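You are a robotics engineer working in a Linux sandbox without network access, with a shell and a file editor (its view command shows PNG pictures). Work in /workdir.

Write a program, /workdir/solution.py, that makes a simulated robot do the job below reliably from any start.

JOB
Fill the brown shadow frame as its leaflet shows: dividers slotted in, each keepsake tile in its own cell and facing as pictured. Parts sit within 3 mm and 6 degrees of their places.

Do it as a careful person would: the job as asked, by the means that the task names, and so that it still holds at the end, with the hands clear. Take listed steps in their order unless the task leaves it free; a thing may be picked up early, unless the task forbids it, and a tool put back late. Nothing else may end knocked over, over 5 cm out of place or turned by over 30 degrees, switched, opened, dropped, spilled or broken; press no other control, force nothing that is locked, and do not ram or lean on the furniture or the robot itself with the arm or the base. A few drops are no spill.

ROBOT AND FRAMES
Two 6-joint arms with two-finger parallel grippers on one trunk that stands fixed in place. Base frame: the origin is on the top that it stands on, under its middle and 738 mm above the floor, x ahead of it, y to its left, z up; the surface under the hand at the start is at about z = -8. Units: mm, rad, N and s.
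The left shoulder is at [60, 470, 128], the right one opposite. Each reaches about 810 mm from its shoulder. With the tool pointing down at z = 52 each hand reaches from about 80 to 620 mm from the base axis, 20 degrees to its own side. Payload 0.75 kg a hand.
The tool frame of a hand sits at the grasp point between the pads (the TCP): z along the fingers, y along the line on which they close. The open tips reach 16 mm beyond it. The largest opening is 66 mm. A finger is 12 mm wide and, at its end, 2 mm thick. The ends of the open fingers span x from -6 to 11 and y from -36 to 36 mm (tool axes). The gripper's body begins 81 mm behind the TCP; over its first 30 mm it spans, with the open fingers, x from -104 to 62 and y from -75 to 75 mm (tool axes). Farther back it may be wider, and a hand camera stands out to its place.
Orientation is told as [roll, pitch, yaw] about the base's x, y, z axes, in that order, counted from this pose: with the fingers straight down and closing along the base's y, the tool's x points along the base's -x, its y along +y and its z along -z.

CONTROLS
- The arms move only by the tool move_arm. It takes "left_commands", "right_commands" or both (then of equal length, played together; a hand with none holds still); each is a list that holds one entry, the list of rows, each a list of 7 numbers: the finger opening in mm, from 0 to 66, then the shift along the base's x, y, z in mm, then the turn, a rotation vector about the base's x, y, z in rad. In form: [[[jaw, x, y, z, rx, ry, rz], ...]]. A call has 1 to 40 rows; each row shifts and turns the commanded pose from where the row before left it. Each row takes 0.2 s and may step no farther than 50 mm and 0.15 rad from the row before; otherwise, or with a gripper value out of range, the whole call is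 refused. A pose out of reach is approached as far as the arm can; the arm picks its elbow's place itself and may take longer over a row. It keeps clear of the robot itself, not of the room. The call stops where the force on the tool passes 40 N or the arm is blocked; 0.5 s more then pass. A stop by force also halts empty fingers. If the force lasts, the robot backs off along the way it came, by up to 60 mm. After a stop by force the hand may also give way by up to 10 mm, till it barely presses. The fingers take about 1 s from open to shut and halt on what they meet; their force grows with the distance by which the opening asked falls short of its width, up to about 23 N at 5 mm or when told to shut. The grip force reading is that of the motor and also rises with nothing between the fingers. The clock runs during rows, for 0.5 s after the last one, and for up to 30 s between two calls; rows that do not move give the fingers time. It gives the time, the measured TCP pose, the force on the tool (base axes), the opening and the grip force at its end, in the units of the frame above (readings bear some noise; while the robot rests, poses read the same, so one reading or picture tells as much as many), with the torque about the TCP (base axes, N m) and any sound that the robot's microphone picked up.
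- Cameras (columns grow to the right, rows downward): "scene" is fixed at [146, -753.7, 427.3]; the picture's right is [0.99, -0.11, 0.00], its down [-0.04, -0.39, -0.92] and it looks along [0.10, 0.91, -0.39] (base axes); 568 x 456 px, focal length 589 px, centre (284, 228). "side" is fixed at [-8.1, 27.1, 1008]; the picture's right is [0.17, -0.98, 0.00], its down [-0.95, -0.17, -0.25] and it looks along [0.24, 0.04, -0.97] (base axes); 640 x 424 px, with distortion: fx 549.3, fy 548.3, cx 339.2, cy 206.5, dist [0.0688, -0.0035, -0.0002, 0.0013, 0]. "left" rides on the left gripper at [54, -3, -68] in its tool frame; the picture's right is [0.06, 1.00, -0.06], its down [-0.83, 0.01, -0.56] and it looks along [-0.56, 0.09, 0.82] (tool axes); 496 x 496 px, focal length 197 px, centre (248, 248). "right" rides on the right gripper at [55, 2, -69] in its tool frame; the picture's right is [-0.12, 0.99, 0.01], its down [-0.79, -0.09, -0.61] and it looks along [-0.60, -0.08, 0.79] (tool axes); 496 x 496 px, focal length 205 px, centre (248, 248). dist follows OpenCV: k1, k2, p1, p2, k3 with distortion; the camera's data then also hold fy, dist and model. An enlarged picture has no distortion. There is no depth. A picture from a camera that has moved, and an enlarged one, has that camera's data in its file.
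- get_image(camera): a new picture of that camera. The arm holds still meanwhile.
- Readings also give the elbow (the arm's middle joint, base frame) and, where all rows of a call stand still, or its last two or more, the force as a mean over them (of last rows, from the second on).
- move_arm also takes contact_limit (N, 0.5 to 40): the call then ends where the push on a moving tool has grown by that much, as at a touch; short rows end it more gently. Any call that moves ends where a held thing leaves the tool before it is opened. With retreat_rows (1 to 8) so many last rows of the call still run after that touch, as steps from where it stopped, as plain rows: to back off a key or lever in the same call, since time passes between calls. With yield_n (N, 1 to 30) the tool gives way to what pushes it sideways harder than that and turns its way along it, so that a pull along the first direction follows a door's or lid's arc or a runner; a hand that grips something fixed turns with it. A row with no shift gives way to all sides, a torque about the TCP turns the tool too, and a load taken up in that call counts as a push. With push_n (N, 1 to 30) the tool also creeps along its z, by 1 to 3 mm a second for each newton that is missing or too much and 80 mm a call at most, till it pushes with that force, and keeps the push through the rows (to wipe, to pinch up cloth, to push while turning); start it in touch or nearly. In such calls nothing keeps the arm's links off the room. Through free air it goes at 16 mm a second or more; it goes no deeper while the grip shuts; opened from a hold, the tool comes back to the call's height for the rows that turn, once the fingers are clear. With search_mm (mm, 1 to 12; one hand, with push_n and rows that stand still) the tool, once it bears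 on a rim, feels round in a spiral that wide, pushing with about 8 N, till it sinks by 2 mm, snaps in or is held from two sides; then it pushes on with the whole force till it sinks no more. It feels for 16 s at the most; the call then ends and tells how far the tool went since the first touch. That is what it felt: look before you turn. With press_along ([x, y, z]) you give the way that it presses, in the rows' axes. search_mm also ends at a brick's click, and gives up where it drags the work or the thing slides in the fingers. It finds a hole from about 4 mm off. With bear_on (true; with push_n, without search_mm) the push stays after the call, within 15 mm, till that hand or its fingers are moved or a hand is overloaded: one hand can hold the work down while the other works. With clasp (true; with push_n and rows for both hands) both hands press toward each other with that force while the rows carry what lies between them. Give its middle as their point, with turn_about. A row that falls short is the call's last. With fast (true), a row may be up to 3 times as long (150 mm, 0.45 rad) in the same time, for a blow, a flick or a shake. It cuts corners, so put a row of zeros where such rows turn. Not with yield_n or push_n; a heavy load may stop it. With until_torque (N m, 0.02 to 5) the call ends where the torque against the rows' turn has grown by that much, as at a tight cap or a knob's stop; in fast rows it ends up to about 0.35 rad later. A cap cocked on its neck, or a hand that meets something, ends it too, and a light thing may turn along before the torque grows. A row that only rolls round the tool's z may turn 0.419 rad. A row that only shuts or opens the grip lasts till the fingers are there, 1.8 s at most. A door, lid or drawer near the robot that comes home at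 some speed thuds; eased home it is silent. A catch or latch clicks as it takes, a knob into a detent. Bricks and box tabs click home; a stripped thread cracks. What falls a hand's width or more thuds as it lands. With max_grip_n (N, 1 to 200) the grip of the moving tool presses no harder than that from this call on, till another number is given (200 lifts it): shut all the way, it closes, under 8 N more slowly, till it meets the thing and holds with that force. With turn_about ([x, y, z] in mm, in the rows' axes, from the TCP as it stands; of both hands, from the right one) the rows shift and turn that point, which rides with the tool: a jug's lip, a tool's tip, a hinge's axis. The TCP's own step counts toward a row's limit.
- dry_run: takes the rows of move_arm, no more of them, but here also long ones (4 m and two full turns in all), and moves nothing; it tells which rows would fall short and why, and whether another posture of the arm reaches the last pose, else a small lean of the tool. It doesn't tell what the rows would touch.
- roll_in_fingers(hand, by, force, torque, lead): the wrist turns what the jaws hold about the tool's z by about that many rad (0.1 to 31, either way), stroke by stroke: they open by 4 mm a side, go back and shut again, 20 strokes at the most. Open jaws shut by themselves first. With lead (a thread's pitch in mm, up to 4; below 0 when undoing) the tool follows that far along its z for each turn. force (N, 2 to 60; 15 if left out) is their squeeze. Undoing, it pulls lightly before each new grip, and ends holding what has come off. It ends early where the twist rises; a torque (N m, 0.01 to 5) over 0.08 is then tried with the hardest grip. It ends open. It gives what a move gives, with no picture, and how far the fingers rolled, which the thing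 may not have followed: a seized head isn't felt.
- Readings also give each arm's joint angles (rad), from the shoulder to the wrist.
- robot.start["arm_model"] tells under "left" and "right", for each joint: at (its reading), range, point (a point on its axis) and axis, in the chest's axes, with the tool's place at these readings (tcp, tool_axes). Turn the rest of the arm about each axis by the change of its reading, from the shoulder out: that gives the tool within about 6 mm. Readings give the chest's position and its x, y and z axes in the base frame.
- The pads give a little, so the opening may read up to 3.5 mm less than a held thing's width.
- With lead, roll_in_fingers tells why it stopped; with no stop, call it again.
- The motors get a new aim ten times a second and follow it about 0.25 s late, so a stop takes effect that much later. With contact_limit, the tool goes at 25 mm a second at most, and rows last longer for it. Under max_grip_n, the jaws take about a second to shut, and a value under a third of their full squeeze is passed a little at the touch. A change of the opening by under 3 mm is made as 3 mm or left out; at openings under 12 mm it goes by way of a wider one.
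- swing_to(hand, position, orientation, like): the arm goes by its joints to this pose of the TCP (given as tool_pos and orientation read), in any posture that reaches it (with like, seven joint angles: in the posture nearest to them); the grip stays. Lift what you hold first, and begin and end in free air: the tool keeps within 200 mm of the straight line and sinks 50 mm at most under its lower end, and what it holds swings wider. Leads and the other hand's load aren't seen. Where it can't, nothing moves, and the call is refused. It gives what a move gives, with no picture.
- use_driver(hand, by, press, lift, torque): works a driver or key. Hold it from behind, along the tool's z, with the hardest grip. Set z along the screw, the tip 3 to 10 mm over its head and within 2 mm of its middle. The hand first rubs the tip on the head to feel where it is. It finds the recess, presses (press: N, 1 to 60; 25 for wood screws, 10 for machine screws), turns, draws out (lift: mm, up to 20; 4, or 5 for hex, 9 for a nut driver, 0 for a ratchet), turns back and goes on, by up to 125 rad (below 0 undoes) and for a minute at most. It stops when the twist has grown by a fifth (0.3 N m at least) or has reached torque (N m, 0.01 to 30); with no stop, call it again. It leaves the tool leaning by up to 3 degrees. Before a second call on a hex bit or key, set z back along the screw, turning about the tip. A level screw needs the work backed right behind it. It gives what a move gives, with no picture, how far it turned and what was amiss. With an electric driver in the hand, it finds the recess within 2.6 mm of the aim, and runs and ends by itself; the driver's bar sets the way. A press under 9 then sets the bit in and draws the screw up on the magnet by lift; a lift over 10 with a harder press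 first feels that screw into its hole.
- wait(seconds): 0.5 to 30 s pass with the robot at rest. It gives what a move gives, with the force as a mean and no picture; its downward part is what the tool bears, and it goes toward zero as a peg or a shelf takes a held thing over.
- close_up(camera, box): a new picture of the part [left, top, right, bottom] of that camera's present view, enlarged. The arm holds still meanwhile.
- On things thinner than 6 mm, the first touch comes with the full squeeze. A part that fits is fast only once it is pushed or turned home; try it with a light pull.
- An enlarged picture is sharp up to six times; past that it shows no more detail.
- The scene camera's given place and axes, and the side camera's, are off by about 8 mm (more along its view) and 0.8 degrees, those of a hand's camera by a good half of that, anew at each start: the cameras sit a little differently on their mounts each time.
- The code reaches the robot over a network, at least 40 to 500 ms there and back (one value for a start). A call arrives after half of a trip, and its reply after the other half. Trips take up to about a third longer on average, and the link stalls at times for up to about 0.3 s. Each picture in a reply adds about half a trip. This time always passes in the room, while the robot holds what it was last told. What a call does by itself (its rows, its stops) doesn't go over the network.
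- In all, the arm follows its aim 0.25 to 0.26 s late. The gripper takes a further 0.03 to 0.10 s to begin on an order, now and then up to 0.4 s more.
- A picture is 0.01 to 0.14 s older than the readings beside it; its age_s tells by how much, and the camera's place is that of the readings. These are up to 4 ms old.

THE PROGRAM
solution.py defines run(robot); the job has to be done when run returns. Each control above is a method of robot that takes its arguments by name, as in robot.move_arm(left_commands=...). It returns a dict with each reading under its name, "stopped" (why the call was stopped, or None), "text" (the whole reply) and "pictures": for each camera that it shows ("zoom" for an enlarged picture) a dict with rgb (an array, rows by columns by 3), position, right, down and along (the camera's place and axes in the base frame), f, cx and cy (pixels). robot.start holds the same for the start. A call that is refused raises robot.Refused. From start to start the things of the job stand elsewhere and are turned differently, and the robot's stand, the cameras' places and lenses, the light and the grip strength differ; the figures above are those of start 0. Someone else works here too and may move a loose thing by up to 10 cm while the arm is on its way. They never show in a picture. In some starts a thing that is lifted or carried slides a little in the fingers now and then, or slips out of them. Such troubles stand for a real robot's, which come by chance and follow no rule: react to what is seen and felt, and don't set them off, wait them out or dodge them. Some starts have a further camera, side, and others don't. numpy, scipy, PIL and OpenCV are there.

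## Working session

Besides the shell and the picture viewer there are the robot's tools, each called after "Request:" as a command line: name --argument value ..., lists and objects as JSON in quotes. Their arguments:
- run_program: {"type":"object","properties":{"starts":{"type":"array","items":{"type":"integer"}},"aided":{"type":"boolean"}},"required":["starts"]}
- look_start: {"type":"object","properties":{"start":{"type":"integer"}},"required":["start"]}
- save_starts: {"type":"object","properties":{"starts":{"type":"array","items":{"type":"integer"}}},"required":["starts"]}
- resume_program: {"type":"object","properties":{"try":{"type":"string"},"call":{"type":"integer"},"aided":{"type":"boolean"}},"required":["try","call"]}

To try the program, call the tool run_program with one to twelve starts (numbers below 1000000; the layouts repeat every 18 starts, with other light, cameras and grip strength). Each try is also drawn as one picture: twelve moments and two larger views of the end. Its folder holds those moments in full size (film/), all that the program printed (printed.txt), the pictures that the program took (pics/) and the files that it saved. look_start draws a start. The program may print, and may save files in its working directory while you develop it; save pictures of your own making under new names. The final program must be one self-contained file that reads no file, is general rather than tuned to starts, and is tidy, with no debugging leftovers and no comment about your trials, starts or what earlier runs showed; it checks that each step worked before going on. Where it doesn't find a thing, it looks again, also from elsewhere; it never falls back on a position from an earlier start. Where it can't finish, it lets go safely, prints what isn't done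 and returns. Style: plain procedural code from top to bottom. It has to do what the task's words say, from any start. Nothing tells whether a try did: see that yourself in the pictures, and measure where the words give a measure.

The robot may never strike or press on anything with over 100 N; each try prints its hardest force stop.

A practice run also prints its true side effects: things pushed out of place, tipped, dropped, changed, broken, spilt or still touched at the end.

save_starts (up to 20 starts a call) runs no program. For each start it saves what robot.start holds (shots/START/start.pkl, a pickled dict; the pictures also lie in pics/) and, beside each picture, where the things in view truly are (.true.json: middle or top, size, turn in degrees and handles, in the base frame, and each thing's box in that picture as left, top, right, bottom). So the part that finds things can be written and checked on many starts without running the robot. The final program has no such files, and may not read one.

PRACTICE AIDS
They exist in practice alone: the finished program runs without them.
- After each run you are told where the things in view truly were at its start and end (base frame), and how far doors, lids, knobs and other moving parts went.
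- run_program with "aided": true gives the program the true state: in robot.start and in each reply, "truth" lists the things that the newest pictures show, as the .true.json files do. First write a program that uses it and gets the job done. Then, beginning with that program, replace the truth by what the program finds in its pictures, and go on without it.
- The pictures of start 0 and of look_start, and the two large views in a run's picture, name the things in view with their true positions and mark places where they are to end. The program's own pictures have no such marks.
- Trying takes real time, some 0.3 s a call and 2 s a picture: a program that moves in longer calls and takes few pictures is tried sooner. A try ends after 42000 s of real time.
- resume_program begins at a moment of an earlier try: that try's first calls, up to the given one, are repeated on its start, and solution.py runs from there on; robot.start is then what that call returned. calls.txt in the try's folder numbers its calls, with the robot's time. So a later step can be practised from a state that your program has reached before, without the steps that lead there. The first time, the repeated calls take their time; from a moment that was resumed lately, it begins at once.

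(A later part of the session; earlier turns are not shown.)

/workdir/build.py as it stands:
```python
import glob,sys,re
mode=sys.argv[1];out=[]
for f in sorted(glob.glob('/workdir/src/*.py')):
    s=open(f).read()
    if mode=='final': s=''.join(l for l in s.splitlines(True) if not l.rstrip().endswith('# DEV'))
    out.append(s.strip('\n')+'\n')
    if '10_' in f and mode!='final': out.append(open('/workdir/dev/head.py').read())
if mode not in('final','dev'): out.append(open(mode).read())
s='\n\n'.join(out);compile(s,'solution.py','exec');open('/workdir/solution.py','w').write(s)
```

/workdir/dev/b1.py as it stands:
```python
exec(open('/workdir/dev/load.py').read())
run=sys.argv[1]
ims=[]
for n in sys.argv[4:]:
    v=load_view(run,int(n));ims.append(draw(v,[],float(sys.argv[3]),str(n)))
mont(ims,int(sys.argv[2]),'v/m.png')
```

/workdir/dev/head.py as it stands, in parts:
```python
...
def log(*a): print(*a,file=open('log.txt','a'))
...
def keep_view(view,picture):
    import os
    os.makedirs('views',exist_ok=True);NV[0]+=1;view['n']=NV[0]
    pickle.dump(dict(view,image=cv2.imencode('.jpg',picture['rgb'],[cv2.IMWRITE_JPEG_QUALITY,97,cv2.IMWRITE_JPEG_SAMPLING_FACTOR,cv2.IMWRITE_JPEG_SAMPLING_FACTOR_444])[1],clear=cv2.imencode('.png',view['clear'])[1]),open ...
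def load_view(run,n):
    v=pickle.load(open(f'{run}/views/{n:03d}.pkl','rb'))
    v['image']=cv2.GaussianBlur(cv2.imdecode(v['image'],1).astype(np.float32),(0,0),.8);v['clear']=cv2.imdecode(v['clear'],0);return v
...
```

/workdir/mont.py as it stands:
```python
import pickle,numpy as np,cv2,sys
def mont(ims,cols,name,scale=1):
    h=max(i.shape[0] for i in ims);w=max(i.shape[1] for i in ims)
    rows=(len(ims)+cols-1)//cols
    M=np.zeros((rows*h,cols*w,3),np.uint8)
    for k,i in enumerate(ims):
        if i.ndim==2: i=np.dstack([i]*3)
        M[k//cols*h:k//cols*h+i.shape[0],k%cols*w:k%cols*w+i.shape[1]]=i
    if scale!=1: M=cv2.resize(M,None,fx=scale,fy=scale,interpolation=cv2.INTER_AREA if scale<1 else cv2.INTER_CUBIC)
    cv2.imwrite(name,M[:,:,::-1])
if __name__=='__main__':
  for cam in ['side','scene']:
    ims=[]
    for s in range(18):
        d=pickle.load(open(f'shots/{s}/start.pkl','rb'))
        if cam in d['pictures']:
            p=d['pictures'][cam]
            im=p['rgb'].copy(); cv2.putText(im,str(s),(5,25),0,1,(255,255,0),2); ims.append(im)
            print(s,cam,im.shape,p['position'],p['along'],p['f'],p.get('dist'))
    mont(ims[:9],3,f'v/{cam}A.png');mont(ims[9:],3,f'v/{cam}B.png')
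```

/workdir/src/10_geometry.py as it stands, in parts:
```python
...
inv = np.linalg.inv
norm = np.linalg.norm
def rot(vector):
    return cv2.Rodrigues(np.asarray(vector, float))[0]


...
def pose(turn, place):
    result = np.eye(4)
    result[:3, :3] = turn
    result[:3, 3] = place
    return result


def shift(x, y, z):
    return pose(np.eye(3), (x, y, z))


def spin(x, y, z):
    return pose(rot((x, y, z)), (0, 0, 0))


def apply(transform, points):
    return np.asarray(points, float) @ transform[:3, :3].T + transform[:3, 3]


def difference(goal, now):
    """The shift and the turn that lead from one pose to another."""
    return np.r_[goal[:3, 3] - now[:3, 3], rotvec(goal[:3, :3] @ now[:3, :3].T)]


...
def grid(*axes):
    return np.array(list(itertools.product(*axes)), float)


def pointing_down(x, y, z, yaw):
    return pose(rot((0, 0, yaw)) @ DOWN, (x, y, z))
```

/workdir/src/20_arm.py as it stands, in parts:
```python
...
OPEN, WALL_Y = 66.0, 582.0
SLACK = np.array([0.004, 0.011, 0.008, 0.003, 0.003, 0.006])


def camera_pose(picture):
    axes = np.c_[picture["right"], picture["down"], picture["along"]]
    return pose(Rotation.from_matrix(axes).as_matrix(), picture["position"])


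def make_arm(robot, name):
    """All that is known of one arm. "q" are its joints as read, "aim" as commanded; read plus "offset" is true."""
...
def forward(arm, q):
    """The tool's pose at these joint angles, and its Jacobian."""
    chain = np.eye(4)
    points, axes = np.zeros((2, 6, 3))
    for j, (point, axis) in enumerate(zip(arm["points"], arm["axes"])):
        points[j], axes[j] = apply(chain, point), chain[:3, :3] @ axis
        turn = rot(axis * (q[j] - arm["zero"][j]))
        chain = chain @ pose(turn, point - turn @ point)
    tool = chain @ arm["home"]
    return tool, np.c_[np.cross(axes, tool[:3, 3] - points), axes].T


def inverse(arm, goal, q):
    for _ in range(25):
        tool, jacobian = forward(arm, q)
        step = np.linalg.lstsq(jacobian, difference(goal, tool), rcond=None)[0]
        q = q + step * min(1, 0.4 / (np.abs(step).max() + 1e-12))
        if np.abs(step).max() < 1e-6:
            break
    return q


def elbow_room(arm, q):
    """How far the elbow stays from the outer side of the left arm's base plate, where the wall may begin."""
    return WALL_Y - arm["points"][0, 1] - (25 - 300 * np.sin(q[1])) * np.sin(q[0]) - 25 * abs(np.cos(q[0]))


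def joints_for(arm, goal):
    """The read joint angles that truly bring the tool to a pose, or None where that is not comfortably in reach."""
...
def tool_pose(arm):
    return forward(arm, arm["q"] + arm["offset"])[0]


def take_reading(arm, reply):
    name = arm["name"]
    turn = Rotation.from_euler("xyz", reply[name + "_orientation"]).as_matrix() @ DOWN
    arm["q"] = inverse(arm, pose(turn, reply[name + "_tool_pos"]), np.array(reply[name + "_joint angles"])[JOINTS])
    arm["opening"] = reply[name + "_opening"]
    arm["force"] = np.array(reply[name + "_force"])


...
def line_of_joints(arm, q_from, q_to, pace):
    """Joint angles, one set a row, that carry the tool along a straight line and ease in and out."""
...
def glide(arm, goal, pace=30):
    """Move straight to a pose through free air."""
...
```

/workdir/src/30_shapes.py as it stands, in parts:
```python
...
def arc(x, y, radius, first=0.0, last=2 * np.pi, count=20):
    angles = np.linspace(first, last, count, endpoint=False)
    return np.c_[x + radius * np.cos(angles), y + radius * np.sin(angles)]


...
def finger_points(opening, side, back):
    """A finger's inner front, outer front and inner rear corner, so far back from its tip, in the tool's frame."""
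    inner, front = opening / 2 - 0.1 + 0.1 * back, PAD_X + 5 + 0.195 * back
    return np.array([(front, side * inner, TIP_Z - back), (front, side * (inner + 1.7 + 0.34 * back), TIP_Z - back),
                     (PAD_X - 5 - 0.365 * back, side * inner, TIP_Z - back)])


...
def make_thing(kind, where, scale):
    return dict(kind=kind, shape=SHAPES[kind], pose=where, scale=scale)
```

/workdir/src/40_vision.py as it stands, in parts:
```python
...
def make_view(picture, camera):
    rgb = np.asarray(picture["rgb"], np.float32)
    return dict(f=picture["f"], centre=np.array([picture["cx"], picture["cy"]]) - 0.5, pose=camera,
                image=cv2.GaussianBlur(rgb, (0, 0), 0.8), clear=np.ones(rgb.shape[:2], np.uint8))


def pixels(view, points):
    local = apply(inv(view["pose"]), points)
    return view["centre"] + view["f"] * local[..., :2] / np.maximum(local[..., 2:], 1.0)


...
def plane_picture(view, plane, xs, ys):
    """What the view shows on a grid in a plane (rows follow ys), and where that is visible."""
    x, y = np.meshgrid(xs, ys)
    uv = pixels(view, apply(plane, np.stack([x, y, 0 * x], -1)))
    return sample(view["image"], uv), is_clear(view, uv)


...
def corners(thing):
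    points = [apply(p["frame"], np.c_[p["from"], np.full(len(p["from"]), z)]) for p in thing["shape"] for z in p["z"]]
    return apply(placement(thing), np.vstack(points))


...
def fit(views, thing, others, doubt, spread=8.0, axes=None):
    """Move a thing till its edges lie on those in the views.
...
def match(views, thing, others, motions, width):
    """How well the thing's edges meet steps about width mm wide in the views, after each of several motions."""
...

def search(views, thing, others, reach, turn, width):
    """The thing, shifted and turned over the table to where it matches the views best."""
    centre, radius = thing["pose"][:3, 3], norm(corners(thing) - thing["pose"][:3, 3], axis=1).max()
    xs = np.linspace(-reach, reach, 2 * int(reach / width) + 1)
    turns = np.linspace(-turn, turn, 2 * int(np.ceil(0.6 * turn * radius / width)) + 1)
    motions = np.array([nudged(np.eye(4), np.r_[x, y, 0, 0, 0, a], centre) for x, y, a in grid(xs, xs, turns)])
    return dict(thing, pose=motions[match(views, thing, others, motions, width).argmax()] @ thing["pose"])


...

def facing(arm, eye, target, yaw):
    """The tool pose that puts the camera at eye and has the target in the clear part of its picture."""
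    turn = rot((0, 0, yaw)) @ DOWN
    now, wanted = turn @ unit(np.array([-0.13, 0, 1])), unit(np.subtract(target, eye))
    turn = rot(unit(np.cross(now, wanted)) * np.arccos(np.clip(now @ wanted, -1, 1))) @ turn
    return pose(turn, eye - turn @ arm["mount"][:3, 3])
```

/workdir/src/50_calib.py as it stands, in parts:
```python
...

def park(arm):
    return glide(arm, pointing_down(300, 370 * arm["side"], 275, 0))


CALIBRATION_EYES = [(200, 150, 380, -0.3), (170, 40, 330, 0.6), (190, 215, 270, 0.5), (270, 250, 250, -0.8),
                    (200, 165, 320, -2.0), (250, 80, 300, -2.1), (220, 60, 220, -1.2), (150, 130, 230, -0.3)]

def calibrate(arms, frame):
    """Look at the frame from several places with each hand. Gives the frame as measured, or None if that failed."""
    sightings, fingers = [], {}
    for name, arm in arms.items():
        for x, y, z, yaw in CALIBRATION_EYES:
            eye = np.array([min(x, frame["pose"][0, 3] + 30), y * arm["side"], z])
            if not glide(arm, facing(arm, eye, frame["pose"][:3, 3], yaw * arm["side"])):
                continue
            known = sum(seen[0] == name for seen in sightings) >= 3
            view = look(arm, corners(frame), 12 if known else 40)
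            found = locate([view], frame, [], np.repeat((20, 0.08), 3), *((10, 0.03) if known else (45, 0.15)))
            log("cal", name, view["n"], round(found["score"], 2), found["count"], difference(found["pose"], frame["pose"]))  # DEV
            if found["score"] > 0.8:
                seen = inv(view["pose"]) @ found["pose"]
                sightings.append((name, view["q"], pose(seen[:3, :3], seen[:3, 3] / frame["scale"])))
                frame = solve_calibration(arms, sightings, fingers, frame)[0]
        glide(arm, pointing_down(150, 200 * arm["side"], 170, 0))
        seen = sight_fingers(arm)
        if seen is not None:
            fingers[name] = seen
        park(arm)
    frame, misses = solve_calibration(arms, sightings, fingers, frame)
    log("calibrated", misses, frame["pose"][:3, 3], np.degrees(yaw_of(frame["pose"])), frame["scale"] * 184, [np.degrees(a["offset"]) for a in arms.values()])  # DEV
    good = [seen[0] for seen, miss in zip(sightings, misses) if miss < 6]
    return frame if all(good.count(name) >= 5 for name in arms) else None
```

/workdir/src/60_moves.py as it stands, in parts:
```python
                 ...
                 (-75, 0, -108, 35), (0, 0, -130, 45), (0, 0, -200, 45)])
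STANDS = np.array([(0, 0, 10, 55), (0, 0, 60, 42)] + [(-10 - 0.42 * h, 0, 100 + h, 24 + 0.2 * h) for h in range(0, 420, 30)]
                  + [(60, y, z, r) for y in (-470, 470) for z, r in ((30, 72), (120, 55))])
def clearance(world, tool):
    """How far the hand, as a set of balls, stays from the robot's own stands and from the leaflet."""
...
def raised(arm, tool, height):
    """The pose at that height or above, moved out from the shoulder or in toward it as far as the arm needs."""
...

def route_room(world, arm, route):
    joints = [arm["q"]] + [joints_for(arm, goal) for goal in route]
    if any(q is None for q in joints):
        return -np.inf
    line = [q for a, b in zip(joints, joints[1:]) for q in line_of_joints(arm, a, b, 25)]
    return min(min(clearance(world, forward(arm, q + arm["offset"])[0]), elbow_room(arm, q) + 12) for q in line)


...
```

```bash
cd /workdir && python3 - <<'E'
import re
def sub(f,a,b):
    s=open(f).read();assert a in s,(f,a);open(f,'w').write(s.replace(a,b,1))
f='src/20_arm.py'
sub(f,'''"""The tool's pose at these joint angles, and its Jacobian."""''','''"""The tool's pose at these joint angles, its Jacobian, and the places of the joints."""''')
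sub(f,"return tool, np.c_[np.cross(axes, tool[:3, 3] - points), axes].T","return tool, np.c_[np.cross(axes, tool[:3, 3] - points), axes].T, points")
sub(f,"tool, jacobian = forward(arm, q)","tool, jacobian, _ = forward(arm, q)")
sub(f,'''SLACK = np.array([0.004, 0.011, 0.008, 0.003, 0.003, 0.006])
''','''SLACK = np.array([0.004, 0.011, 0.008, 0.003, 0.003, 0.006])
# The hand as balls in the tool's frame: x, y, z and radius.
HAND = np.array([(3, 0, 4, 12), (0, 0, -22, 20), (0, 45, -45, 22), (0, -45, -45, 22), (0, 0, -65, 28), (0, 55, -90, 25),
                 (0, -55, -90, 25), (54, 0, -78, 22), (-75, 0, -108, 35), (0, 0, -130, 45), (0, 0, -200, 45)])
''')
sub(f,'''def take_reading(arm, reply):''','''def balls(arm, q):
    """The hand and the links as balls in the base frame."""
    tool, _, joints = forward(arm, q + arm["offset"])
    links = np.linspace(joints[[1, 2]], joints[[2, 4]], 7).reshape(-1, 3)
    return np.vstack([np.c_[apply(tool, HAND[:, :3]), HAND[:, 3]], np.c_[links, np.full(len(links), 45)]])


def take_reading(arm, reply):''')
f='src/40_vision.py'
s=open(f).read()
a=s.index('def search(');b=s.index('def facing(')
s=s[:a]+'''def search(views, thing, others, reach, turn, width, axes):
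    """The thing, shifted and turned in the x-y plane of the axes to where it matches the views best."""
    radius = norm(corners(thing) - axes[:3, 3], axis=1).max()
    xs = np.linspace(-reach, reach, 2 * int(reach / width) + 1)
    turns = np.linspace(-turn, turn, 2 * int(np.ceil(0.6 * turn * radius / width)) + 1)
    slides = axes @ np.array([shift(x, y, 0) for x, y in grid(xs, xs)])
    motions = np.vstack([slides @ spin(0, 0, angle) @ inv(axes) for angle in turns])
    return dict(thing, pose=motions[match(views, thing, others, motions, width).argmax()] @ thing["pose"])


def locate(views, thing, others, doubt, reach, turn, axes=None):
    """Fit a thing from where it is expected and from the best place nearby; the better fit counts."""
    axes = shift(*thing["pose"][:3, 3]) if axes is None else axes
    width = max(0.7, reach / 9)
    spread = np.clip(1.5 * width * views[0]["f"] / norm(thing["pose"][:3, 3] - views[0]["pose"][:3, 3]), 3, 14)
    fits = [fit(views, search(views, thing, others, reach, turn, width, axes), others, doubt, spread, axes)]
    if fits[0]["score"] < 0.93:
        fits.append(fit(views, thing, others, doubt, max(spread, 6), axes))
        fits.append(fit(views, search(views, fits[0], others, 6, 0.02, 1.0, axes), others, doubt, 5, axes))
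    return max(fits, key=lambda found: found["score"])


def hide_hands(view, arm):
    """Mark what the hand's own fingers and the other arm cover as not clear."""
    blocks = []
    for hand, side in itertools.product((arm, arm["other"]), (-1, 1)):
        blocks.append(apply(tool_pose(hand), np.vstack([finger_points(hand["opening"], side, back) for back in (0, 75)])))
    for side in (-1, 1):
        blocks.append(apply(tool_pose(arm), grid((-25, 19), side * (arm["opening"] / 2 + np.array([8, 150])), (-60, -29))))
    ring = np.c_[arc(0, 0, 1.1), np.zeros(20)] @ view["pose"][:3, :3].T
    blocks += [ball[:3] + ball[3] * ring for ball in balls(arm["other"], arm["other"]["q"])]
    for block in blocks:
        if apply(inv(view["pose"]), block)[:, 2].min() > 10:
            hull = cv2.convexHull(pixels(view, block).astype(np.int32))
            cv2.fillConvexPoly(view["clear"], hull, 0)
            cv2.polylines(view["clear"], [hull], True, 0, int(view["f"] / 60) + 6)


def look(arm, points=None, margin=12):
    """A picture from the arm's camera, enlarged round the given points."""
    lens = arm["lens"]
    size = np.array(lens["rgb"].shape[1::-1])
    middle, half = size / 2, size / 2
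    if points is not None:
        whole = dict(f=lens["f"], centre=np.array([lens["cx"], lens["cy"]]), pose=tool_pose(arm) @ arm["mount"])
        uv = np.clip(pixels(whole, points), 0, size)
        half = size * np.clip(((np.ptp(uv, axis=0) / 2 + margin) / size).max(), 1 / 12, 0.5)
        middle = np.clip((uv.min(0) + uv.max(0)) / 2, half, size - half)
    box = np.r_[middle - half, middle + half].round().astype(int).tolist()
    picture = arm["robot"].close_up(camera=arm["name"], box=box)["pictures"]["zoom"]
    arm["q"] = inverse(arm, camera_pose(picture) @ inv(arm["told_mount"]), arm["q"])
    view = dict(make_view(picture, tool_pose(arm) @ arm["mount"]), q=arm["q"], arm=arm["name"])
    hide_hands(view, arm)
    keep_view(view, picture)  # DEV
    return view


'''+s[b:]
open(f,'w').write(s)
f='src/60_moves.py'
s=open(f).read()
s=s[:s.index('HAND = ')]+s[s.index('STANDS = '):]
a=s.index('def route_room')
s=s[:a]+'''def arm_room(world, arm, q):
    """What is left of the margins round an arm: to the stands, the leaflet, the wall and the other arm."""
    mine, theirs = balls(arm, q), balls(arm["other"], arm["other"]["q"])
    gap = (norm(mine[:, None, :3] - theirs[:, :3], axis=2) - mine[:, 3:] - theirs[:, 3]).min()
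    return min(clearance(world, forward(arm, q + arm["offset"])[0]), elbow_room(arm, q) + 12, gap - 35)


def route_room(world, arm, route):
    joints = [arm["q"]] + [joints_for(arm, goal) for goal in route]
    if any(q is None for q in joints):
        return -np.inf
    return min(arm_room(world, arm, q) for a, b in zip(joints, joints[1:]) for q in line_of_joints(arm, a, b, 25))


def travel(world, arm, goal):
    """Rise above the things on the table, go across, by a detour if need be, and come down to the goal."""
    now, height = tool_pose(arm), world["table"] + 105
    up = [raised(arm, now, height)] if now[2, 3] < height - 10 else []
    down = [raised(arm, goal, height)] if goal[2, 3] < height - 10 else []
    detours = [[pointing_down(x, y * arm["side"], z, 0)] for x, y, z in ((210, 170, height), (230, 200, 250))]
    for detour in [[]] + detours:
        route = up + detour + down + [goal]
        if route_room(world, arm, route) > min(3, arm_room(world, arm, arm["q"]) - 3):
            return all(glide(arm, stop) for stop in route)
    log("no route", arm["name"], now[:3, 3], goal[:3, 3])  # DEV
    return False


def park(world, arm):
    goal = pointing_down(300, 370 * arm["side"], 275, 0)
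    return norm(difference(goal, tool_pose(arm))[:3]) < 30 or travel(world, arm, goal)


def visit(world, points, offset, margin=12, arms=None):
    """Bring a camera as near as may be to an offset from these points, and take their picture. None if no hand can."""
    target, steps = points.mean(0), (0, -40, 40, -85, 85, -135, 135, -200, 200)
    options = [(arm, target + offset + step) for arm in arms or world["arms"].values() for step in grid(steps, steps, (0, 70))]
    options.sort(key=lambda option: norm(option[1] - target - offset) + 0.2 * norm(option[1] - option[0]["command"][:3, 3]))
    for arm, eye in options:
        goal = facing(arm, eye, target, 0)
        if eye[1] * arm["side"] > -70 and clearance(world, goal) > 15 and joints_for(arm, goal) is not None:
            if park(world, arm["other"]) and travel(world, arm, goal):
                return look(arm, points, margin)
    return None
'''
open(f,'w').write(s)
f='src/50_calib.py'
sub(f,'''def park(arm):
    return glide(arm, pointing_down(300, 370 * arm["side"], 275, 0))


''','')
sub(f,'def calibrate(arms, frame):','def calibrate(world, frame):')
sub(f,'    sightings, fingers = [], {}\n','    arms, sightings, fingers = world["arms"], [], {}\n')
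sub(f,'        park(arm)\n','        park(world, arm)\n')
E
cat > dev/sub.py <<'E'
def sub(f,a,b):
    f='/workdir/src/'+[x for x in __import__('os').listdir('/workdir/src') if x.startswith(str(f))][0] if isinstance(f,int) else f
    s=open(f).read();assert s.count(a)==1,(f,a,s.count(a));open(f,'w').write(s.replace(a,b,1))
E
mv src/75_handling.py dev/old_handling.py
cat > dev/t_survey.py <<'E'
def run(robot):
    arms={n:make_arm(robot,n) for n in('left','right')}
    arms['left']['other']=arms['right'];arms['right']['other']=arms['left']
    w=dict(arms=arms,table=-5.);T=robot.start['truth'];V=dict(survey=[])
    get=lambda n:[t for t in T if n in t['name']]
    F=get('shadow frame')[0]
    for a in arms.values(): print(int(park(w,a)),end=' ')
    for a in arms.values():
        for ex,tx in((270,420),(200,250),(140,90)):
            print(int(travel(w,a,facing(a,np.array([ex,190.*a['side'],370]),(tx,200*a['side'],0),0))),end=' ')
            V['survey'].append(look(a)['n'])
        park(w,a)
    fr=calibrate(w,make_thing('frame',pose(rot((0,0,np.radians(F['yaw']))),F['centre'][:2]+[-5]),1.))
    Lf=get('frame leaflet')[0];k=Lf['size'][0]/403
    B=pose(rot((0,0,np.radians(Lf['yaw']))),Lf['centre']);c=apply(B,np.array([143,-47,-62])*k)
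    globals()['SHEET']=np.array([202,156]);w['leaflet']=dict(pose=B@spin(.96,0,0),scale=k)
    def vis(name,*a):
        v=visit(w,*a);V.setdefault(name,[]).append(v and v['n'])
    vis('leaflet',c+grid((-40,40),(-50,50),(-30,30)),B[:3,:3]@(0,-200,220))
    for t in sorted(get(' tile'),key=lambda t:t['centre'][1]):
        vis(t['name'],t['centre']+grid((-30,30),(-30,30),(-15,15)),(0,0,255))
    c=np.mean([t['centre'] for t in get(' divider') if t['tilt']<45],0)
    for dx in(-70,70): vis('stand',c+grid((-105,105),(-105,105),(0,)),(dx,0,290))
    for a in arms.values(): park(w,a)
    print(fr is not None,[k for k,v in V.items() if None in v],[l[:90] for l in open('log.txt') if l[:3] in('STO','DRY','no ','HEA')])
    pickle.dump(({n:{k:v for k,v in a.items() if k not in('robot','other')} for n,a in arms.items()},fr,V,T),open('log.pkl','wb'))
E
python3 build.py dev/t_survey.py
```

```text
(no output)
```

Request:
run_program --starts '[0,4,6]' --aided true

```text
start 0: the program ran to its end; ended at 130 s after 112 calls; force stops 0; side effects: none; picture: runs/019_start0/film.png
truly, at the start (base frame, mm): shadow frame middle [232.0, -112.0, 6.0], turned 130.0 degrees; long divider middle [255.0, 340.0, 11.0], turned -110.0 degrees; short divider middle [314.0, 314.0, 11.0], turned 73.0 degrees; long divider middle [295.0, 317.0, 11.0], turned -114.0 degrees; short divider middle [353.0, 302.0, 11.0], turned 73.0 degrees; toy truck tile middle [160.0, 180.0, 10.0], turned 142.0 degrees; thread spool tile middle [314.0, 130.0, 13.0], turned 77.0 degrees; heart tile middle [429.0, -220.0, 9.0], turned -64.0 degrees; star tile middle [345.0, 40.0, 9.0], turned 77.0 degrees; photo block tile middle [304.0, -237.0, 9.0], turned 66.0 degrees; divider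 stand middle [295.0, 320.0, 0.0], turned -107.0 degrees; frame leaflet middle [553.0, 166.0, 120.0], turned -75.0 degrees
truly, at the end (base frame, mm): shadow frame middle [232.0, -112.0, 6.0], turned 130.0 degrees; long divider middle [255.0, 340.0, 11.0], turned -110.0 degrees; short divider middle [314.0, 314.0, 11.0], turned 73.0 degrees; long divider middle [295.0, 317.0, 11.0], turned -114.0 degrees; short divider middle [353.0, 302.0, 11.0], turned 73.0 degrees; toy truck tile middle [160.0, 180.0, 10.0], turned 142.0 degrees; thread spool tile middle [314.0, 130.0, 13.0], turned 77.0 degrees; heart tile middle [429.0, -220.0, 9.0], turned -64.0 degrees; star tile middle [345.0, 40.0, 9.0], turned 77.0 degrees; photo block tile middle [304.0, -237.0, 9.0], turned 66.0 degrees; divider stand middle [295.0, 320.0, 0.0], turned -107.0 degrees; title cover middle [355.0, -459.0, 10.0], turned -75.0 degrees; pink album page middle [269.0, -482.0, 11.0], turned -75.0 degrees; yellow album page middle [441.0, -435.0, 11.0], turned -75.0 degrees; page rest middle [373.0, -526.0, 0.0], turned -75.0 degrees; frame leaflet middle [553.0, 166.0, 120.0], turned -75.0 degrees
1 1 1 1 1 1 1 1 True [] []

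start 4: the program ran to its end; ended at 157 s after 111 calls; force stops 0; side effects: none; picture: runs/019_start4/film.png
truly, at the start (base frame, mm): shadow frame middle [246.0, 50.0, 14.0], turned 10.0 degrees; long divider middle [121.0, 327.0, 1.0], turned -116.0 degrees; short divider middle [232.0, 268.0, 20.0], turned 62.0 degrees; long divider middle [173.0, 304.0, 20.0], turned -114.0 degrees; short divider middle [269.0, 248.0, 20.0], turned 62.0 degrees; toy truck tile middle [323.0, -209.0, 19.0], turned 23.0 degrees; thread spool tile middle [226.0, -309.0, 22.0], turned 119.0 degrees; heart tile middle [211.0, -207.0, 18.0], turned 151.0 degrees; star tile middle [313.0, -71.0, 18.0], turned -83.0 degrees; photo block tile middle [351.0, -367.0, 18.0], turned 76.0 degrees; frame leaflet middle [534.0, 16.0, 123.0], turned -78.0 degrees; divider stand middle [213.0, 278.0, 8.0], turned -118.0 degrees
truly, at the end (base frame, mm): shadow frame middle [246.0, 50.0, 14.0], turned 10.0 degrees; long divider middle [121.0, 327.0, 1.0], turned -116.0 degrees; short divider middle [232.0, 268.0, 20.0], turned 62.0 degrees; long divider middle [173.0, 304.0, 20.0], turned -114.0 degrees; short divider middle [269.0, 248.0, 20.0], turned 62.0 degrees; toy truck tile middle [323.0, -209.0, 19.0], turned 23.0 degrees; thread spool tile middle [226.0, -309.0, 22.0], turned 119.0 degrees; heart tile middle [211.0, -207.0, 18.0], turned 151.0 degrees; star tile middle [313.0, -71.0, 18.0], turned -83.0 degrees; photo block tile middle [351.0, -367.0, 18.0], turned 76.0 degrees; pink album page middle [277.0, -488.0, 19.0], turned -94.0 degrees; divider stand middle [213.0, 278.0, 8.0], turned -118.0 degrees; title cover middle [373.0, -494.0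, 18.0], turned -94.0 degrees; yellow album page middle [470.0, -499.0, 19.0], turned -94.0 degrees; page rest middle [369.0, -564.0, 8.0], turned -94.0 degrees; back cover middle [268.0, -629.0, 35.0], turned -94.0 degrees
1 1 1 1 1 1 1 1 True [] []

start 6: the program ran to its end; ended at 126 s after 112 calls; force stops 0; side effects: none; picture: runs/019_start6/film.png
truly, at the start (base frame, mm): shadow frame middle [188.0, 58.0, 4.0], turned 124.0 degrees; long divider middle [6.0, 254.0, -7.0], turned -66.0 degrees; short divider middle [113.0, 284.0, 9.0], turned 93.0 degrees; long divider middle [59.0, 286.0, 9.0], turned -70.0 degrees; short divider middle [149.0, 295.0, 9.0], turned 107.0 degrees; toy truck tile middle [258.0, -308.0, 8.0], turned -27.0 degrees; thread spool tile middle [227.0, -89.0, 10.0], turned -53.0 degrees; heart tile middle [116.0, -88.0, 7.0], turned 169.0 degrees; star tile middle [58.0, -337.0, 7.0], turned -91.0 degrees; photo block tile middle [257.0, -220.0, 7.0], turned -180.0 degrees; frame leaflet middle [461.0, 68.0, 119.0], turned -66.0 degrees; divider stand middle [95.0, 279.0, -1.0], turned -73.0 degrees
truly, at the end (base frame, mm): shadow frame middle [188.0, 58.0, 4.0], turned 124.0 degrees; long divider middle [6.0, 254.0, -7.0], turned -66.0 degrees; short divider middle [113.0, 284.0, 9.0], turned 93.0 degrees; long divider middle [59.0, 286.0, 9.0], turned -70.0 degrees; short divider middle [149.0, 295.0, 9.0], turned 107.0 degrees; toy truck tile middle [258.0, -308.0, 8.0], turned -27.0 degrees; thread spool tile middle [227.0, -89.0, 10.0], turned -53.0 degrees; heart tile middle [116.0, -88.0, 7.0], turned 169.0 degrees; star tile middle [58.0, -337.0, 7.0], turned -91.0 degrees; photo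 block tile middle [257.0, -220.0, 7.0], turned -180.0 degrees; pink album page middle [291.0, -515.0, 10.0], turned -81.0 degrees; title cover middle [385.0, -501.0, 9.0], turned -81.0 degrees; yellow album page middle [480.0, -486.0, 10.0], turned -81.0 degrees; divider stand middle [95.0, 279.0, -1.0], turned -73.0 degrees; page rest middle [396.0, -574.0, -1.0], turned -81.0 degrees; back cover middle [313.0, -661.0, 26.0], turned -81.0 degrees
1 1 1 1 1 1 1 1 True [] []
```

```bash
cd /workdir; python3 dev/b1.py runs/019_start6 4 0.75 1 2 3 4 5 6 25 26 27 30 31 32
```

```text
(no output)
```

View /workdir/v/m.png

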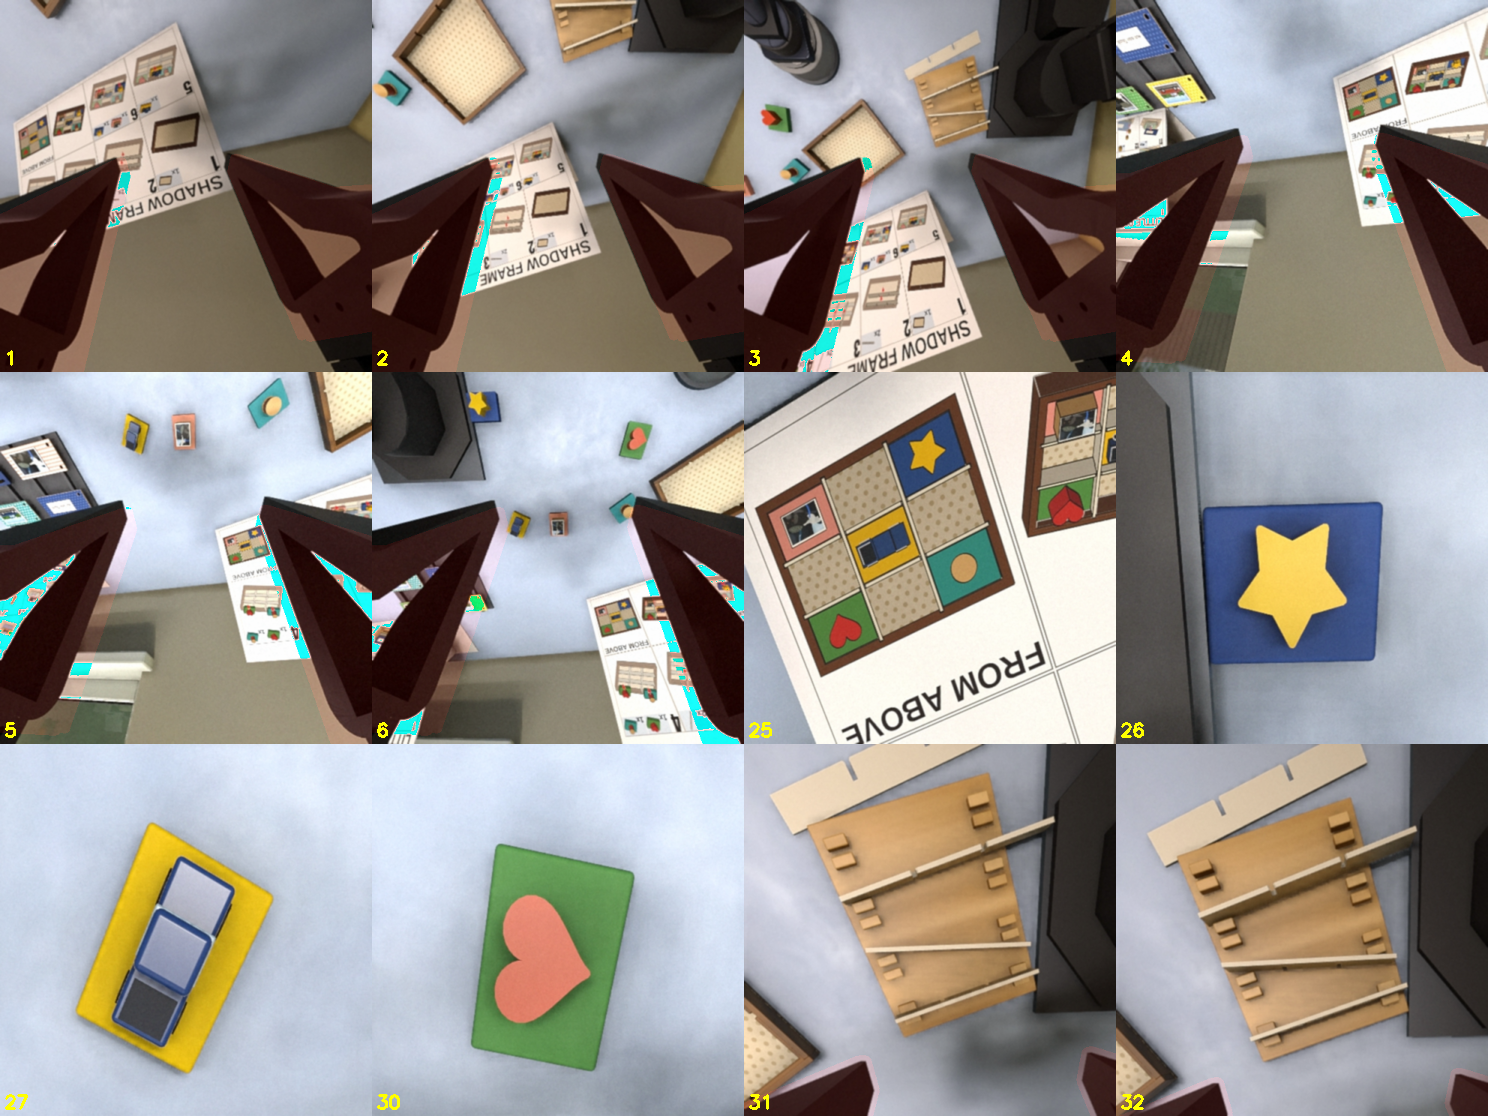

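```bash
cd /workdir && python3 - <<'E'
exec(open('dev/sub.py').read())
sub('dev/t_survey.py',"for ex,tx in((270,420),(200,250),(140,90)):","for ex,ey,tx,ty in((270,190,420,200),(200,190,260,270),(140,190,90,200),(190,150,230,0)):")
sub('dev/t_survey.py',"np.array([ex,190.*a['side'],370]),(tx,200*a['side'],0)","np.array([ex,ey*a['side'],370.]),(tx,ty*a['side'],0)")
sub('dev/t_survey.py',"grid((-105,105),(-105,105),(0,))","grid((-125,125),(-115,115),(0,))")
sub('dev/t_survey.py',"(0,0,255)","(-50,0,255)")
E
python3 build.py dev/t_survey.py
```

```text
(no output)
```

Request:
run_program --starts '[2,7,8,11,14,16]' --aided true

```text
start 2: the program ran to its end; ended at 152 s after 115 calls; force stops 0; side effects: none; picture: runs/020_start2/film.png
truly, at the start (base frame, mm): shadow frame middle [329.0, 18.0, 7.0], turned -87.0 degrees; long divider middle [143.0, 287.0, 13.0], turned -85.0 degrees; short divider middle [238.0, 283.0, 13.0], turned 115.0 degrees; long divider middle [203.0, 270.0, 13.0], turned -89.0 degrees; short divider middle [278.0, 288.0, 13.0], turned 97.0 degrees; toy truck tile middle [160.0, 17.0, 12.0], turned -121.0 degrees; thread spool tile middle [221.0, -190.0, 15.0], turned 18.0 degrees; heart tile middle [470.0, -302.0, 11.0], turned 97.0 degrees; star tile middle [359.0, -381.0, 11.0], turned 41.0 degrees; photo block tile middle [434.0, -169.0, 11.0], turned -161.0 degrees; frame leaflet middle [554.0, 118.0, 123.0], turned -76.0 degrees; divider stand middle [218.0, 281.0, 2.0], turned -83.0 degrees; pink album page middle [287.0, -511.0, 14.0], turned -104.0 degrees; title cover middle [375.0, -534.0, 13.0], turned -104.0 degrees
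truly, at the end (base frame, mm): shadow frame middle [329.0, 18.0, 7.0], turned -87.0 degrees; long divider middle [143.0, 287.0, 13.0], turned -85.0 degrees; short divider middle [238.0, 283.0, 13.0], turned 115.0 degrees; long divider middle [203.0, 270.0, 13.0], turned -89.0 degrees; short divider middle [278.0, 288.0, 13.0], turned 97.0 degrees; toy truck tile middle [160.0, 17.0, 12.0], turned -121.0 degrees; thread spool tile middle [221.0, -190.0, 15.0], turned 18.0 degrees; heart tile middle [470.0, -302.0, 11.0], turned 97.0 degrees; star tile middle [359.0, -381.0, 11.0], turned 41.0 degrees; photo block tile middle [434.0, -169.0, 11.0], turned -161.0 degrees; divider stand middle [218.0, 281.0, 2.0], turned -83.0 degrees; pink album page middle [287.0, -511.0, 14.0], turned -104.0 degrees; title cover middle [375.0, -534.0, 13.0], turned -104.0 degrees; yellow album page middle [463.0, -556.0, 14.0], turned -104.0 degrees; page rest middle [356.0, -607.0, 2.0], turned -104.0 degrees; back cover middle [250.0, -657.0, 30.0], turned -104.0 degrees
1 1 1 1 1 1 1 1 1 1 True [] []

start 7: the program ran to its end; ended at 170 s after 120 calls; force stops 0; side effects: none; picture: runs/020_start7/film.png
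truly, at the start (base frame, mm): shadow frame middle [245.0, 93.0, 9.0], turned -65.0 degrees; long divider middle [2.0, 263.0, 15.0], turned -95.0 degrees; short divider middle [69.0, 246.0, 15.0], turned 85.0 degrees; long divider middle [28.0, 250.0, 15.0], turned -95.0 degrees; short divider middle [110.0, 243.0, 15.0], turned 85.0 degrees; toy truck tile middle [505.0, -214.0, 14.0], turned 122.0 degrees; thread spool tile middle [252.0, -227.0, 16.0], turned 179.0 degrees; heart tile middle [311.0, -111.0, 13.0], turned 39.0 degrees; star tile middle [225.0, -152.0, 13.0], turned -140.0 degrees; photo block tile middle [122.0, 6.0, 13.0], turned 39.0 degrees; frame leaflet middle [459.0, 221.0, 126.0], turned -68.0 degrees; divider stand middle [48.0, 248.0, 3.0], turned -95.0 degrees; title cover middle [362.0, -401.0, 12.0], turned -72.0 degrees; yellow album page middle [443.0, -375.0, 13.0], turned -72.0 degrees; pink album page middle [281.0, -427.0, 13.0], turned -72.0 degrees
truly, at the end (base frame, mm): shadow frame middle [245.0, 93.0, 9.0], turned -65.0 degrees; long divider middle [2.0, 263.0, 15.0], turned -95.0 degrees; short divider middle [69.0, 246.0, 15.0], turned 85.0 degrees; long divider middle [28.0, 250.0, 15.0], turned -95.0 degrees; short divider middle [110.0, 243.0, 15.0], turned 85.0 degrees; toy truck tile middle [505.0, -214.0, 14.0], turned 122.0 degrees; thread spool tile middle [252.0, -227.0, 16.0], turned 179.0 degrees; heart tile middle [311.0, -111.0, 13.0], turned 39.0 degrees; star tile middle [225.0, -152.0, 13.0], turned -140.0 degrees; photo block tile middle [122.0, 6.0, 13.0], turned 39.0 degrees; pink album page middle [281.0, -427.0, 13.0], turned -72.0 degrees; title cover middle [362.0, -401.0, 12.0], turned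 -72.0 degrees; frame leaflet middle [459.0, 221.0, 126.0], turned -68.0 degrees; yellow album page middle [443.0, -375.0, 13.0], turned -72.0 degrees; page rest middle [385.0, -472.0, 3.0], turned -72.0 degrees; back cover middle [327.0, -569.0, 29.0], turned -72.0 degrees
1 1 1 1 1 1 1 1 1 1 True [] []

start 8: the program ran to its end; ended at 137 s after 118 calls; force stops 0; side effects: none; picture: runs/020_start8/film.png
truly, at the start (base frame, mm): shadow frame middle [191.0, -27.0, 8.0], turned 173.0 degrees; long divider middle [274.0, 214.0, 13.0], turned -79.0 degrees; short divider middle [334.0, 229.0, 13.0], turned 109.0 degrees; long divider middle [314.0, 220.0, 13.0], turned -79.0 degrees; short divider middle [396.0, 243.0, 13.0], turned 107.0 degrees; toy truck tile middle [350.0, -161.0, 12.0], turned 120.0 degrees; thread spool tile middle [384.0, -390.0, 15.0], turned -48.0 degrees; heart tile middle [57.0, -152.0, 11.0], turned 45.0 degrees; star tile middle [174.0, -291.0, 11.0], turned -94.0 degrees; photo block tile middle [304.0, -255.0, 11.0], turned 109.0 degrees; divider stand middle [338.0, 226.0, 2.0], turned -73.0 degrees; frame leaflet middle [570.0, 74.0, 116.0], turned -82.0 degrees; pink album page middle [316.0, -533.0, 14.0], turned -124.0 degrees
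truly, at the end (base frame, mm): shadow frame middle [191.0, -27.0, 8.0], turned 173.0 degrees; long divider middle [274.0, 214.0, 13.0], turned -79.0 degrees; short divider middle [334.0, 229.0, 13.0], turned 109.0 degrees; long divider middle [314.0, 220.0, 13.0], turned -79.0 degrees; short divider middle [396.0, 243.0, 13.0], turned 107.0 degrees; toy truck tile middle [350.0, -161.0, 12.0], turned 120.0 degrees; thread spool tile middle [384.0, -390.0, 15.0], turned -48.0 degrees; heart tile middle [57.0, -152.0, 11.0], turned 45.0 degrees; star tile middle [174.0, -291.0, 11.0], turned -94.0 degrees; photo block tile middle [304.0, -255.0, 11.0], turned 109.0 degrees; pink album page middle [316.0, -533.0, 14.0], turned -124.0 degrees; divider stand middle [338.0, 226.0, 2.0], turned -73.0 degrees; title cover middle [387.0, -581.0, 12.0], turned -124.0 degrees; page rest middle [346.0, -641.0, 2.0], turned -124.0 degrees; back cover middle [234.0, -653.0, 30.0], turned -124.0 degrees; yellow album page middle [458.0, -630.0, 14.0], turned -124.0 degrees
1 1 1 1 1 1 1 1 1 1 True [] []

start 11: the program ran to its end; ended at 140 s after 117 calls; force stops 0; side effects: none; picture: runs/020_start11/film.png
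truly, at the start (base frame, mm): shadow frame middle [281.0, 55.0, 5.0], turned 84.0 degrees; long divider middle [239.0, 337.0, 11.0], turned -117.0 degrees; short divider middle [329.0, 302.0, 11.0], turned -133.0 degrees; long divider middle [277.0, 318.0, 11.0], turned -117.0 degrees; short divider middle [367.0, 283.0, 11.0], turned -131.0 degrees; toy truck tile middle [212.0, -218.0, 10.0], turned -86.0 degrees; thread spool tile middle [335.0, -334.0, 13.0], turned -58.0 degrees; heart tile middle [355.0, -160.0, 9.0], turned 152.0 degrees; star tile middle [293.0, -263.0, 9.0], turned 162.0 degrees; photo block tile middle [83.0, -66.0, 9.0], turned 169.0 degrees; frame leaflet middle [544.0, 112.0, 116.0], turned -87.0 degrees; divider stand middle [311.0, 312.0, 0.0], turned -117.0 degrees; pink album page middle [237.0, -504.0, 11.0], turned -101.0 degrees
truly, at the end (base frame, mm): shadow frame middle [281.0, 55.0, 5.0], turned 84.0 degrees; long divider middle [239.0, 337.0, 11.0], turned -117.0 degrees; short divider middle [329.0, 302.0, 11.0], turned -133.0 degrees; long divider middle [277.0, 318.0, 11.0], turned -117.0 degrees; short divider middle [367.0, 283.0, 11.0], turned -131.0 degrees; toy truck tile middle [212.0, -218.0, 10.0], turned -86.0 degrees; thread spool tile middle [335.0, -334.0, 13.0], turned -58.0 degrees; heart tile middle [355.0, -160.0, 9.0], turned 152.0 degrees; star tile middle [293.0, -263.0, 9.0], turned 162.0 degrees; photo block tile middle [83.0, -66.0, 9.0], turned 169.0 degrees; divider stand middle [311.0, 312.0, 0.0], turned -117.0 degrees; pink album page middle [237.0, -504.0, 11.0], turned -101.0 degrees; title cover middle [333.0, -523.0, 9.0], turned -101.0 degrees; yellow album page middle [429.0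, -542.0, 11.0], turned -101.0 degrees; page rest middle [320.0, -592.0, 0.0], turned -101.0 degrees; back cover middle [210.0, -642.0, 27.0], turned -101.0 degrees
1 1 1 1 1 1 1 1 1 1 True [] []

start 14: the program ran to its end; ended at 158 s after 120 calls; force stops 0; side effects: none; picture: runs/020_start14/film.png
truly, at the start (base frame, mm): shadow frame middle [173.0, 32.0, 13.0], turned -5.0 degrees; long divider middle [109.0, 289.0, 19.0], turned -101.0 degrees; short divider middle [151.0, 244.0, 19.0], turned 72.0 degrees; long divider middle [136.0, 262.0, 19.0], turned -106.0 degrees; short divider middle [192.0, 230.0, 19.0], turned 72.0 degrees; toy truck tile middle [264.0, -168.0, 18.0], turned -178.0 degrees; thread spool tile middle [378.0, 92.0, 21.0], turned 80.0 degrees; heart tile middle [111.0, -173.0, 17.0], turned 166.0 degrees; star tile middle [263.0, -355.0, 17.0], turned -13.0 degrees; photo block tile middle [394.0, -148.0, 17.0], turned -80.0 degrees; pink album page middle [349.0, -491.0, 17.0], turned -93.0 degrees; title cover middle [440.0, -496.0, 16.0], turned -93.0 degrees; page rest middle [436.0, -572.0, 7.0], turned -93.0 degrees; yellow album page middle [530.0, -500.0, 17.0], turned -93.0 degrees; back cover middle [342.0, -643.0, 33.0], turned -93.0 degrees; frame leaflet middle [545.0, 116.0, 128.0], turned -96.0 degrees
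truly, at the end (base frame, mm): shadow frame middle [173.0, 32.0, 13.0], turned -5.0 degrees; long divider middle [109.0, 289.0, 19.0], turned -101.0 degrees; short divider middle [151.0, 244.0, 19.0], turned 72.0 degrees; long divider middle [136.0, 262.0, 19.0], turned -106.0 degrees; short divider middle [192.0, 230.0, 19.0], turned 72.0 degrees; toy truck tile middle [264.0, -168.0, 18.0], turned -178.0 degrees; thread spool tile middle [378.0, 92.0, 21.0], turned 80.0 degrees; heart tile middle [111.0, -173.0, 17.0], turned 166.0 degrees; star tile middle [263.0, -355.0, 17.0], turned -13.0 degrees; photo block tile middle [394.0, -148.0, 17.0], turned -80.0 degrees; pink album page middle [349.0, -491.0, 17.0], turned -93.0 degrees; title cover middle [440.0, -496.0, 16.0], turned -93.0 degrees; divider stand middle [130.0, 250.0, 7.0], turned -108.0 degrees; page rest middle [436.0, -572.0, 7.0], turned -93.0 degrees; yellow album page middle [530.0, -500.0, 17.0], turned -93.0 degrees; back cover middle [342.0, -643.0, 33.0], turned -93.0 degrees
1 1 1 1 1 1 1 1 1 1 True [] []

start 16: the program ran to its end; ended at 173 s after 122 calls; force stops 0; side effects: none; picture: runs/020_start16/film.png
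truly, at the start (base frame, mm): shadow frame middle [254.0, 66.0, 8.0], turned -78.0 degrees; long divider middle [-5.0, 265.0, 13.0], turned -106.0 degrees; short divider middle [56.0, 254.0, 13.0], turned 73.0 degrees; long divider middle [31.0, 254.0, 13.0], turned -106.0 degrees; short divider middle [92.0, 243.0, 13.0], turned 56.0 degrees; toy truck tile middle [280.0, -265.0, 12.0], turned -28.0 degrees; thread spool tile middle [274.0, -138.0, 14.0], turned 2.0 degrees; heart tile middle [165.0, -274.0, 11.0], turned 147.0 degrees; star tile middle [138.0, -39.0, 11.0], turned 148.0 degrees; photo block tile middle [9.0, -90.0, 11.0], turned 40.0 degrees; frame leaflet middle [407.0, 196.0, 120.0], turned -75.0 degrees; divider stand middle [38.0, 260.0, 3.0], turned -107.0 degrees
truly, at the end (base frame, mm): shadow frame middle [254.0, 66.0, 8.0], turned -78.0 degrees; long divider middle [-5.0, 265.0, 13.0], turned -106.0 degrees; short divider middle [56.0, 254.0, 13.0], turned 73.0 degrees; long divider middle [31.0, 254.0, 13.0], turned -106.0 degrees; short divider middle [92.0, 243.0, 13.0], turned 56.0 degrees; toy truck tile middle [280.0, -265.0, 12.0], turned -28.0 degrees; thread spool tile middle [274.0, -138.0, 14.0], turned 2.0 degrees; heart tile middle [165.0, -274.0, 11.0], turned 147.0 degrees; star tile middle [138.0, -39.0, 11.0], turned 148.0 degrees; photo block tile middle [9.0, -90.0, 11.0], turned 40.0 degrees; title cover middle [343.0, -442.0, 12.0], turned -81.0 degrees; frame leaflet middle [407.0, 196.0, 120.0], turned -75.0 degrees; pink album page middle [259.0, -455.0, 13.0], turned -81.0 degrees; yellow album page middle [428.0, -429.0, 13.0], turned -81.0 degrees; page rest middle [355.0, -520.0, 3.0], turned -81.0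 degrees; back cover middle [282.0, -611.0, 29.0], turned -81.0 degrees
1 1 1 1 1 1 1 1 1 1 True [] []
```

```bash
cd /workdir && cat >> dev/load.py <<'E'
KN={'long divider':'long','short divider':'short','thread spool tile':'spool','heart tile':'heart','toy truck tile':'truck','star tile':'star','photo block tile':'photo','divider stand':'stand','shadow frame':'frame','frame leaflet':'leaflet'}
RUNS=sorted(glob.glob('/workdir/runs/019_*')+glob.glob('/workdir/runs/020_*'))
def data(run):
    arms,fr,V,T=pickle.load(open(run+'/log.pkl','rb'))
    def lv(n,cal=True):
        v=load_view(run,n);a=arms[v['arm']]
        if cal: v['pose']=forward(a,v['q']+a['offset'])[0]@a['mount']
        return v
    TT={}
    for t in T: TT.setdefault(KN.get(t['name']),[]).append(t)
    return arms,fr,{KN.get(k,k):[lv(n) for n in v] for k,v in V.items()},TT,lv
E
cat > dev/b4.py <<'E'
exec(open('/workdir/dev/load.py').read())
ims=[]
for run in RUNS[:6]:
    arms,fr,V,T,lv=data(run)
    L=T['leaflet'][0];k=L['size'][0]/403
    B=pose(rot((0,0,np.radians(L['yaw']))),L['centre'])@np.diag([k,k,k,1])@shift(0,-92.5,-127)@spin(.96,0,0)
    v=max(V['survey'],key=lambda v:plane_picture(v,B,np.arange(-200,200,10),np.arange(0,310,10))[1].mean())
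    ims.append(plane_picture(v,B,np.arange(-250,250),np.arange(350,-50,-1))[0].astype(np.uint8))
mont(ims,3,'v/m.png',.8)
E
python3 dev/b4.py
```

```text
(no output)
```

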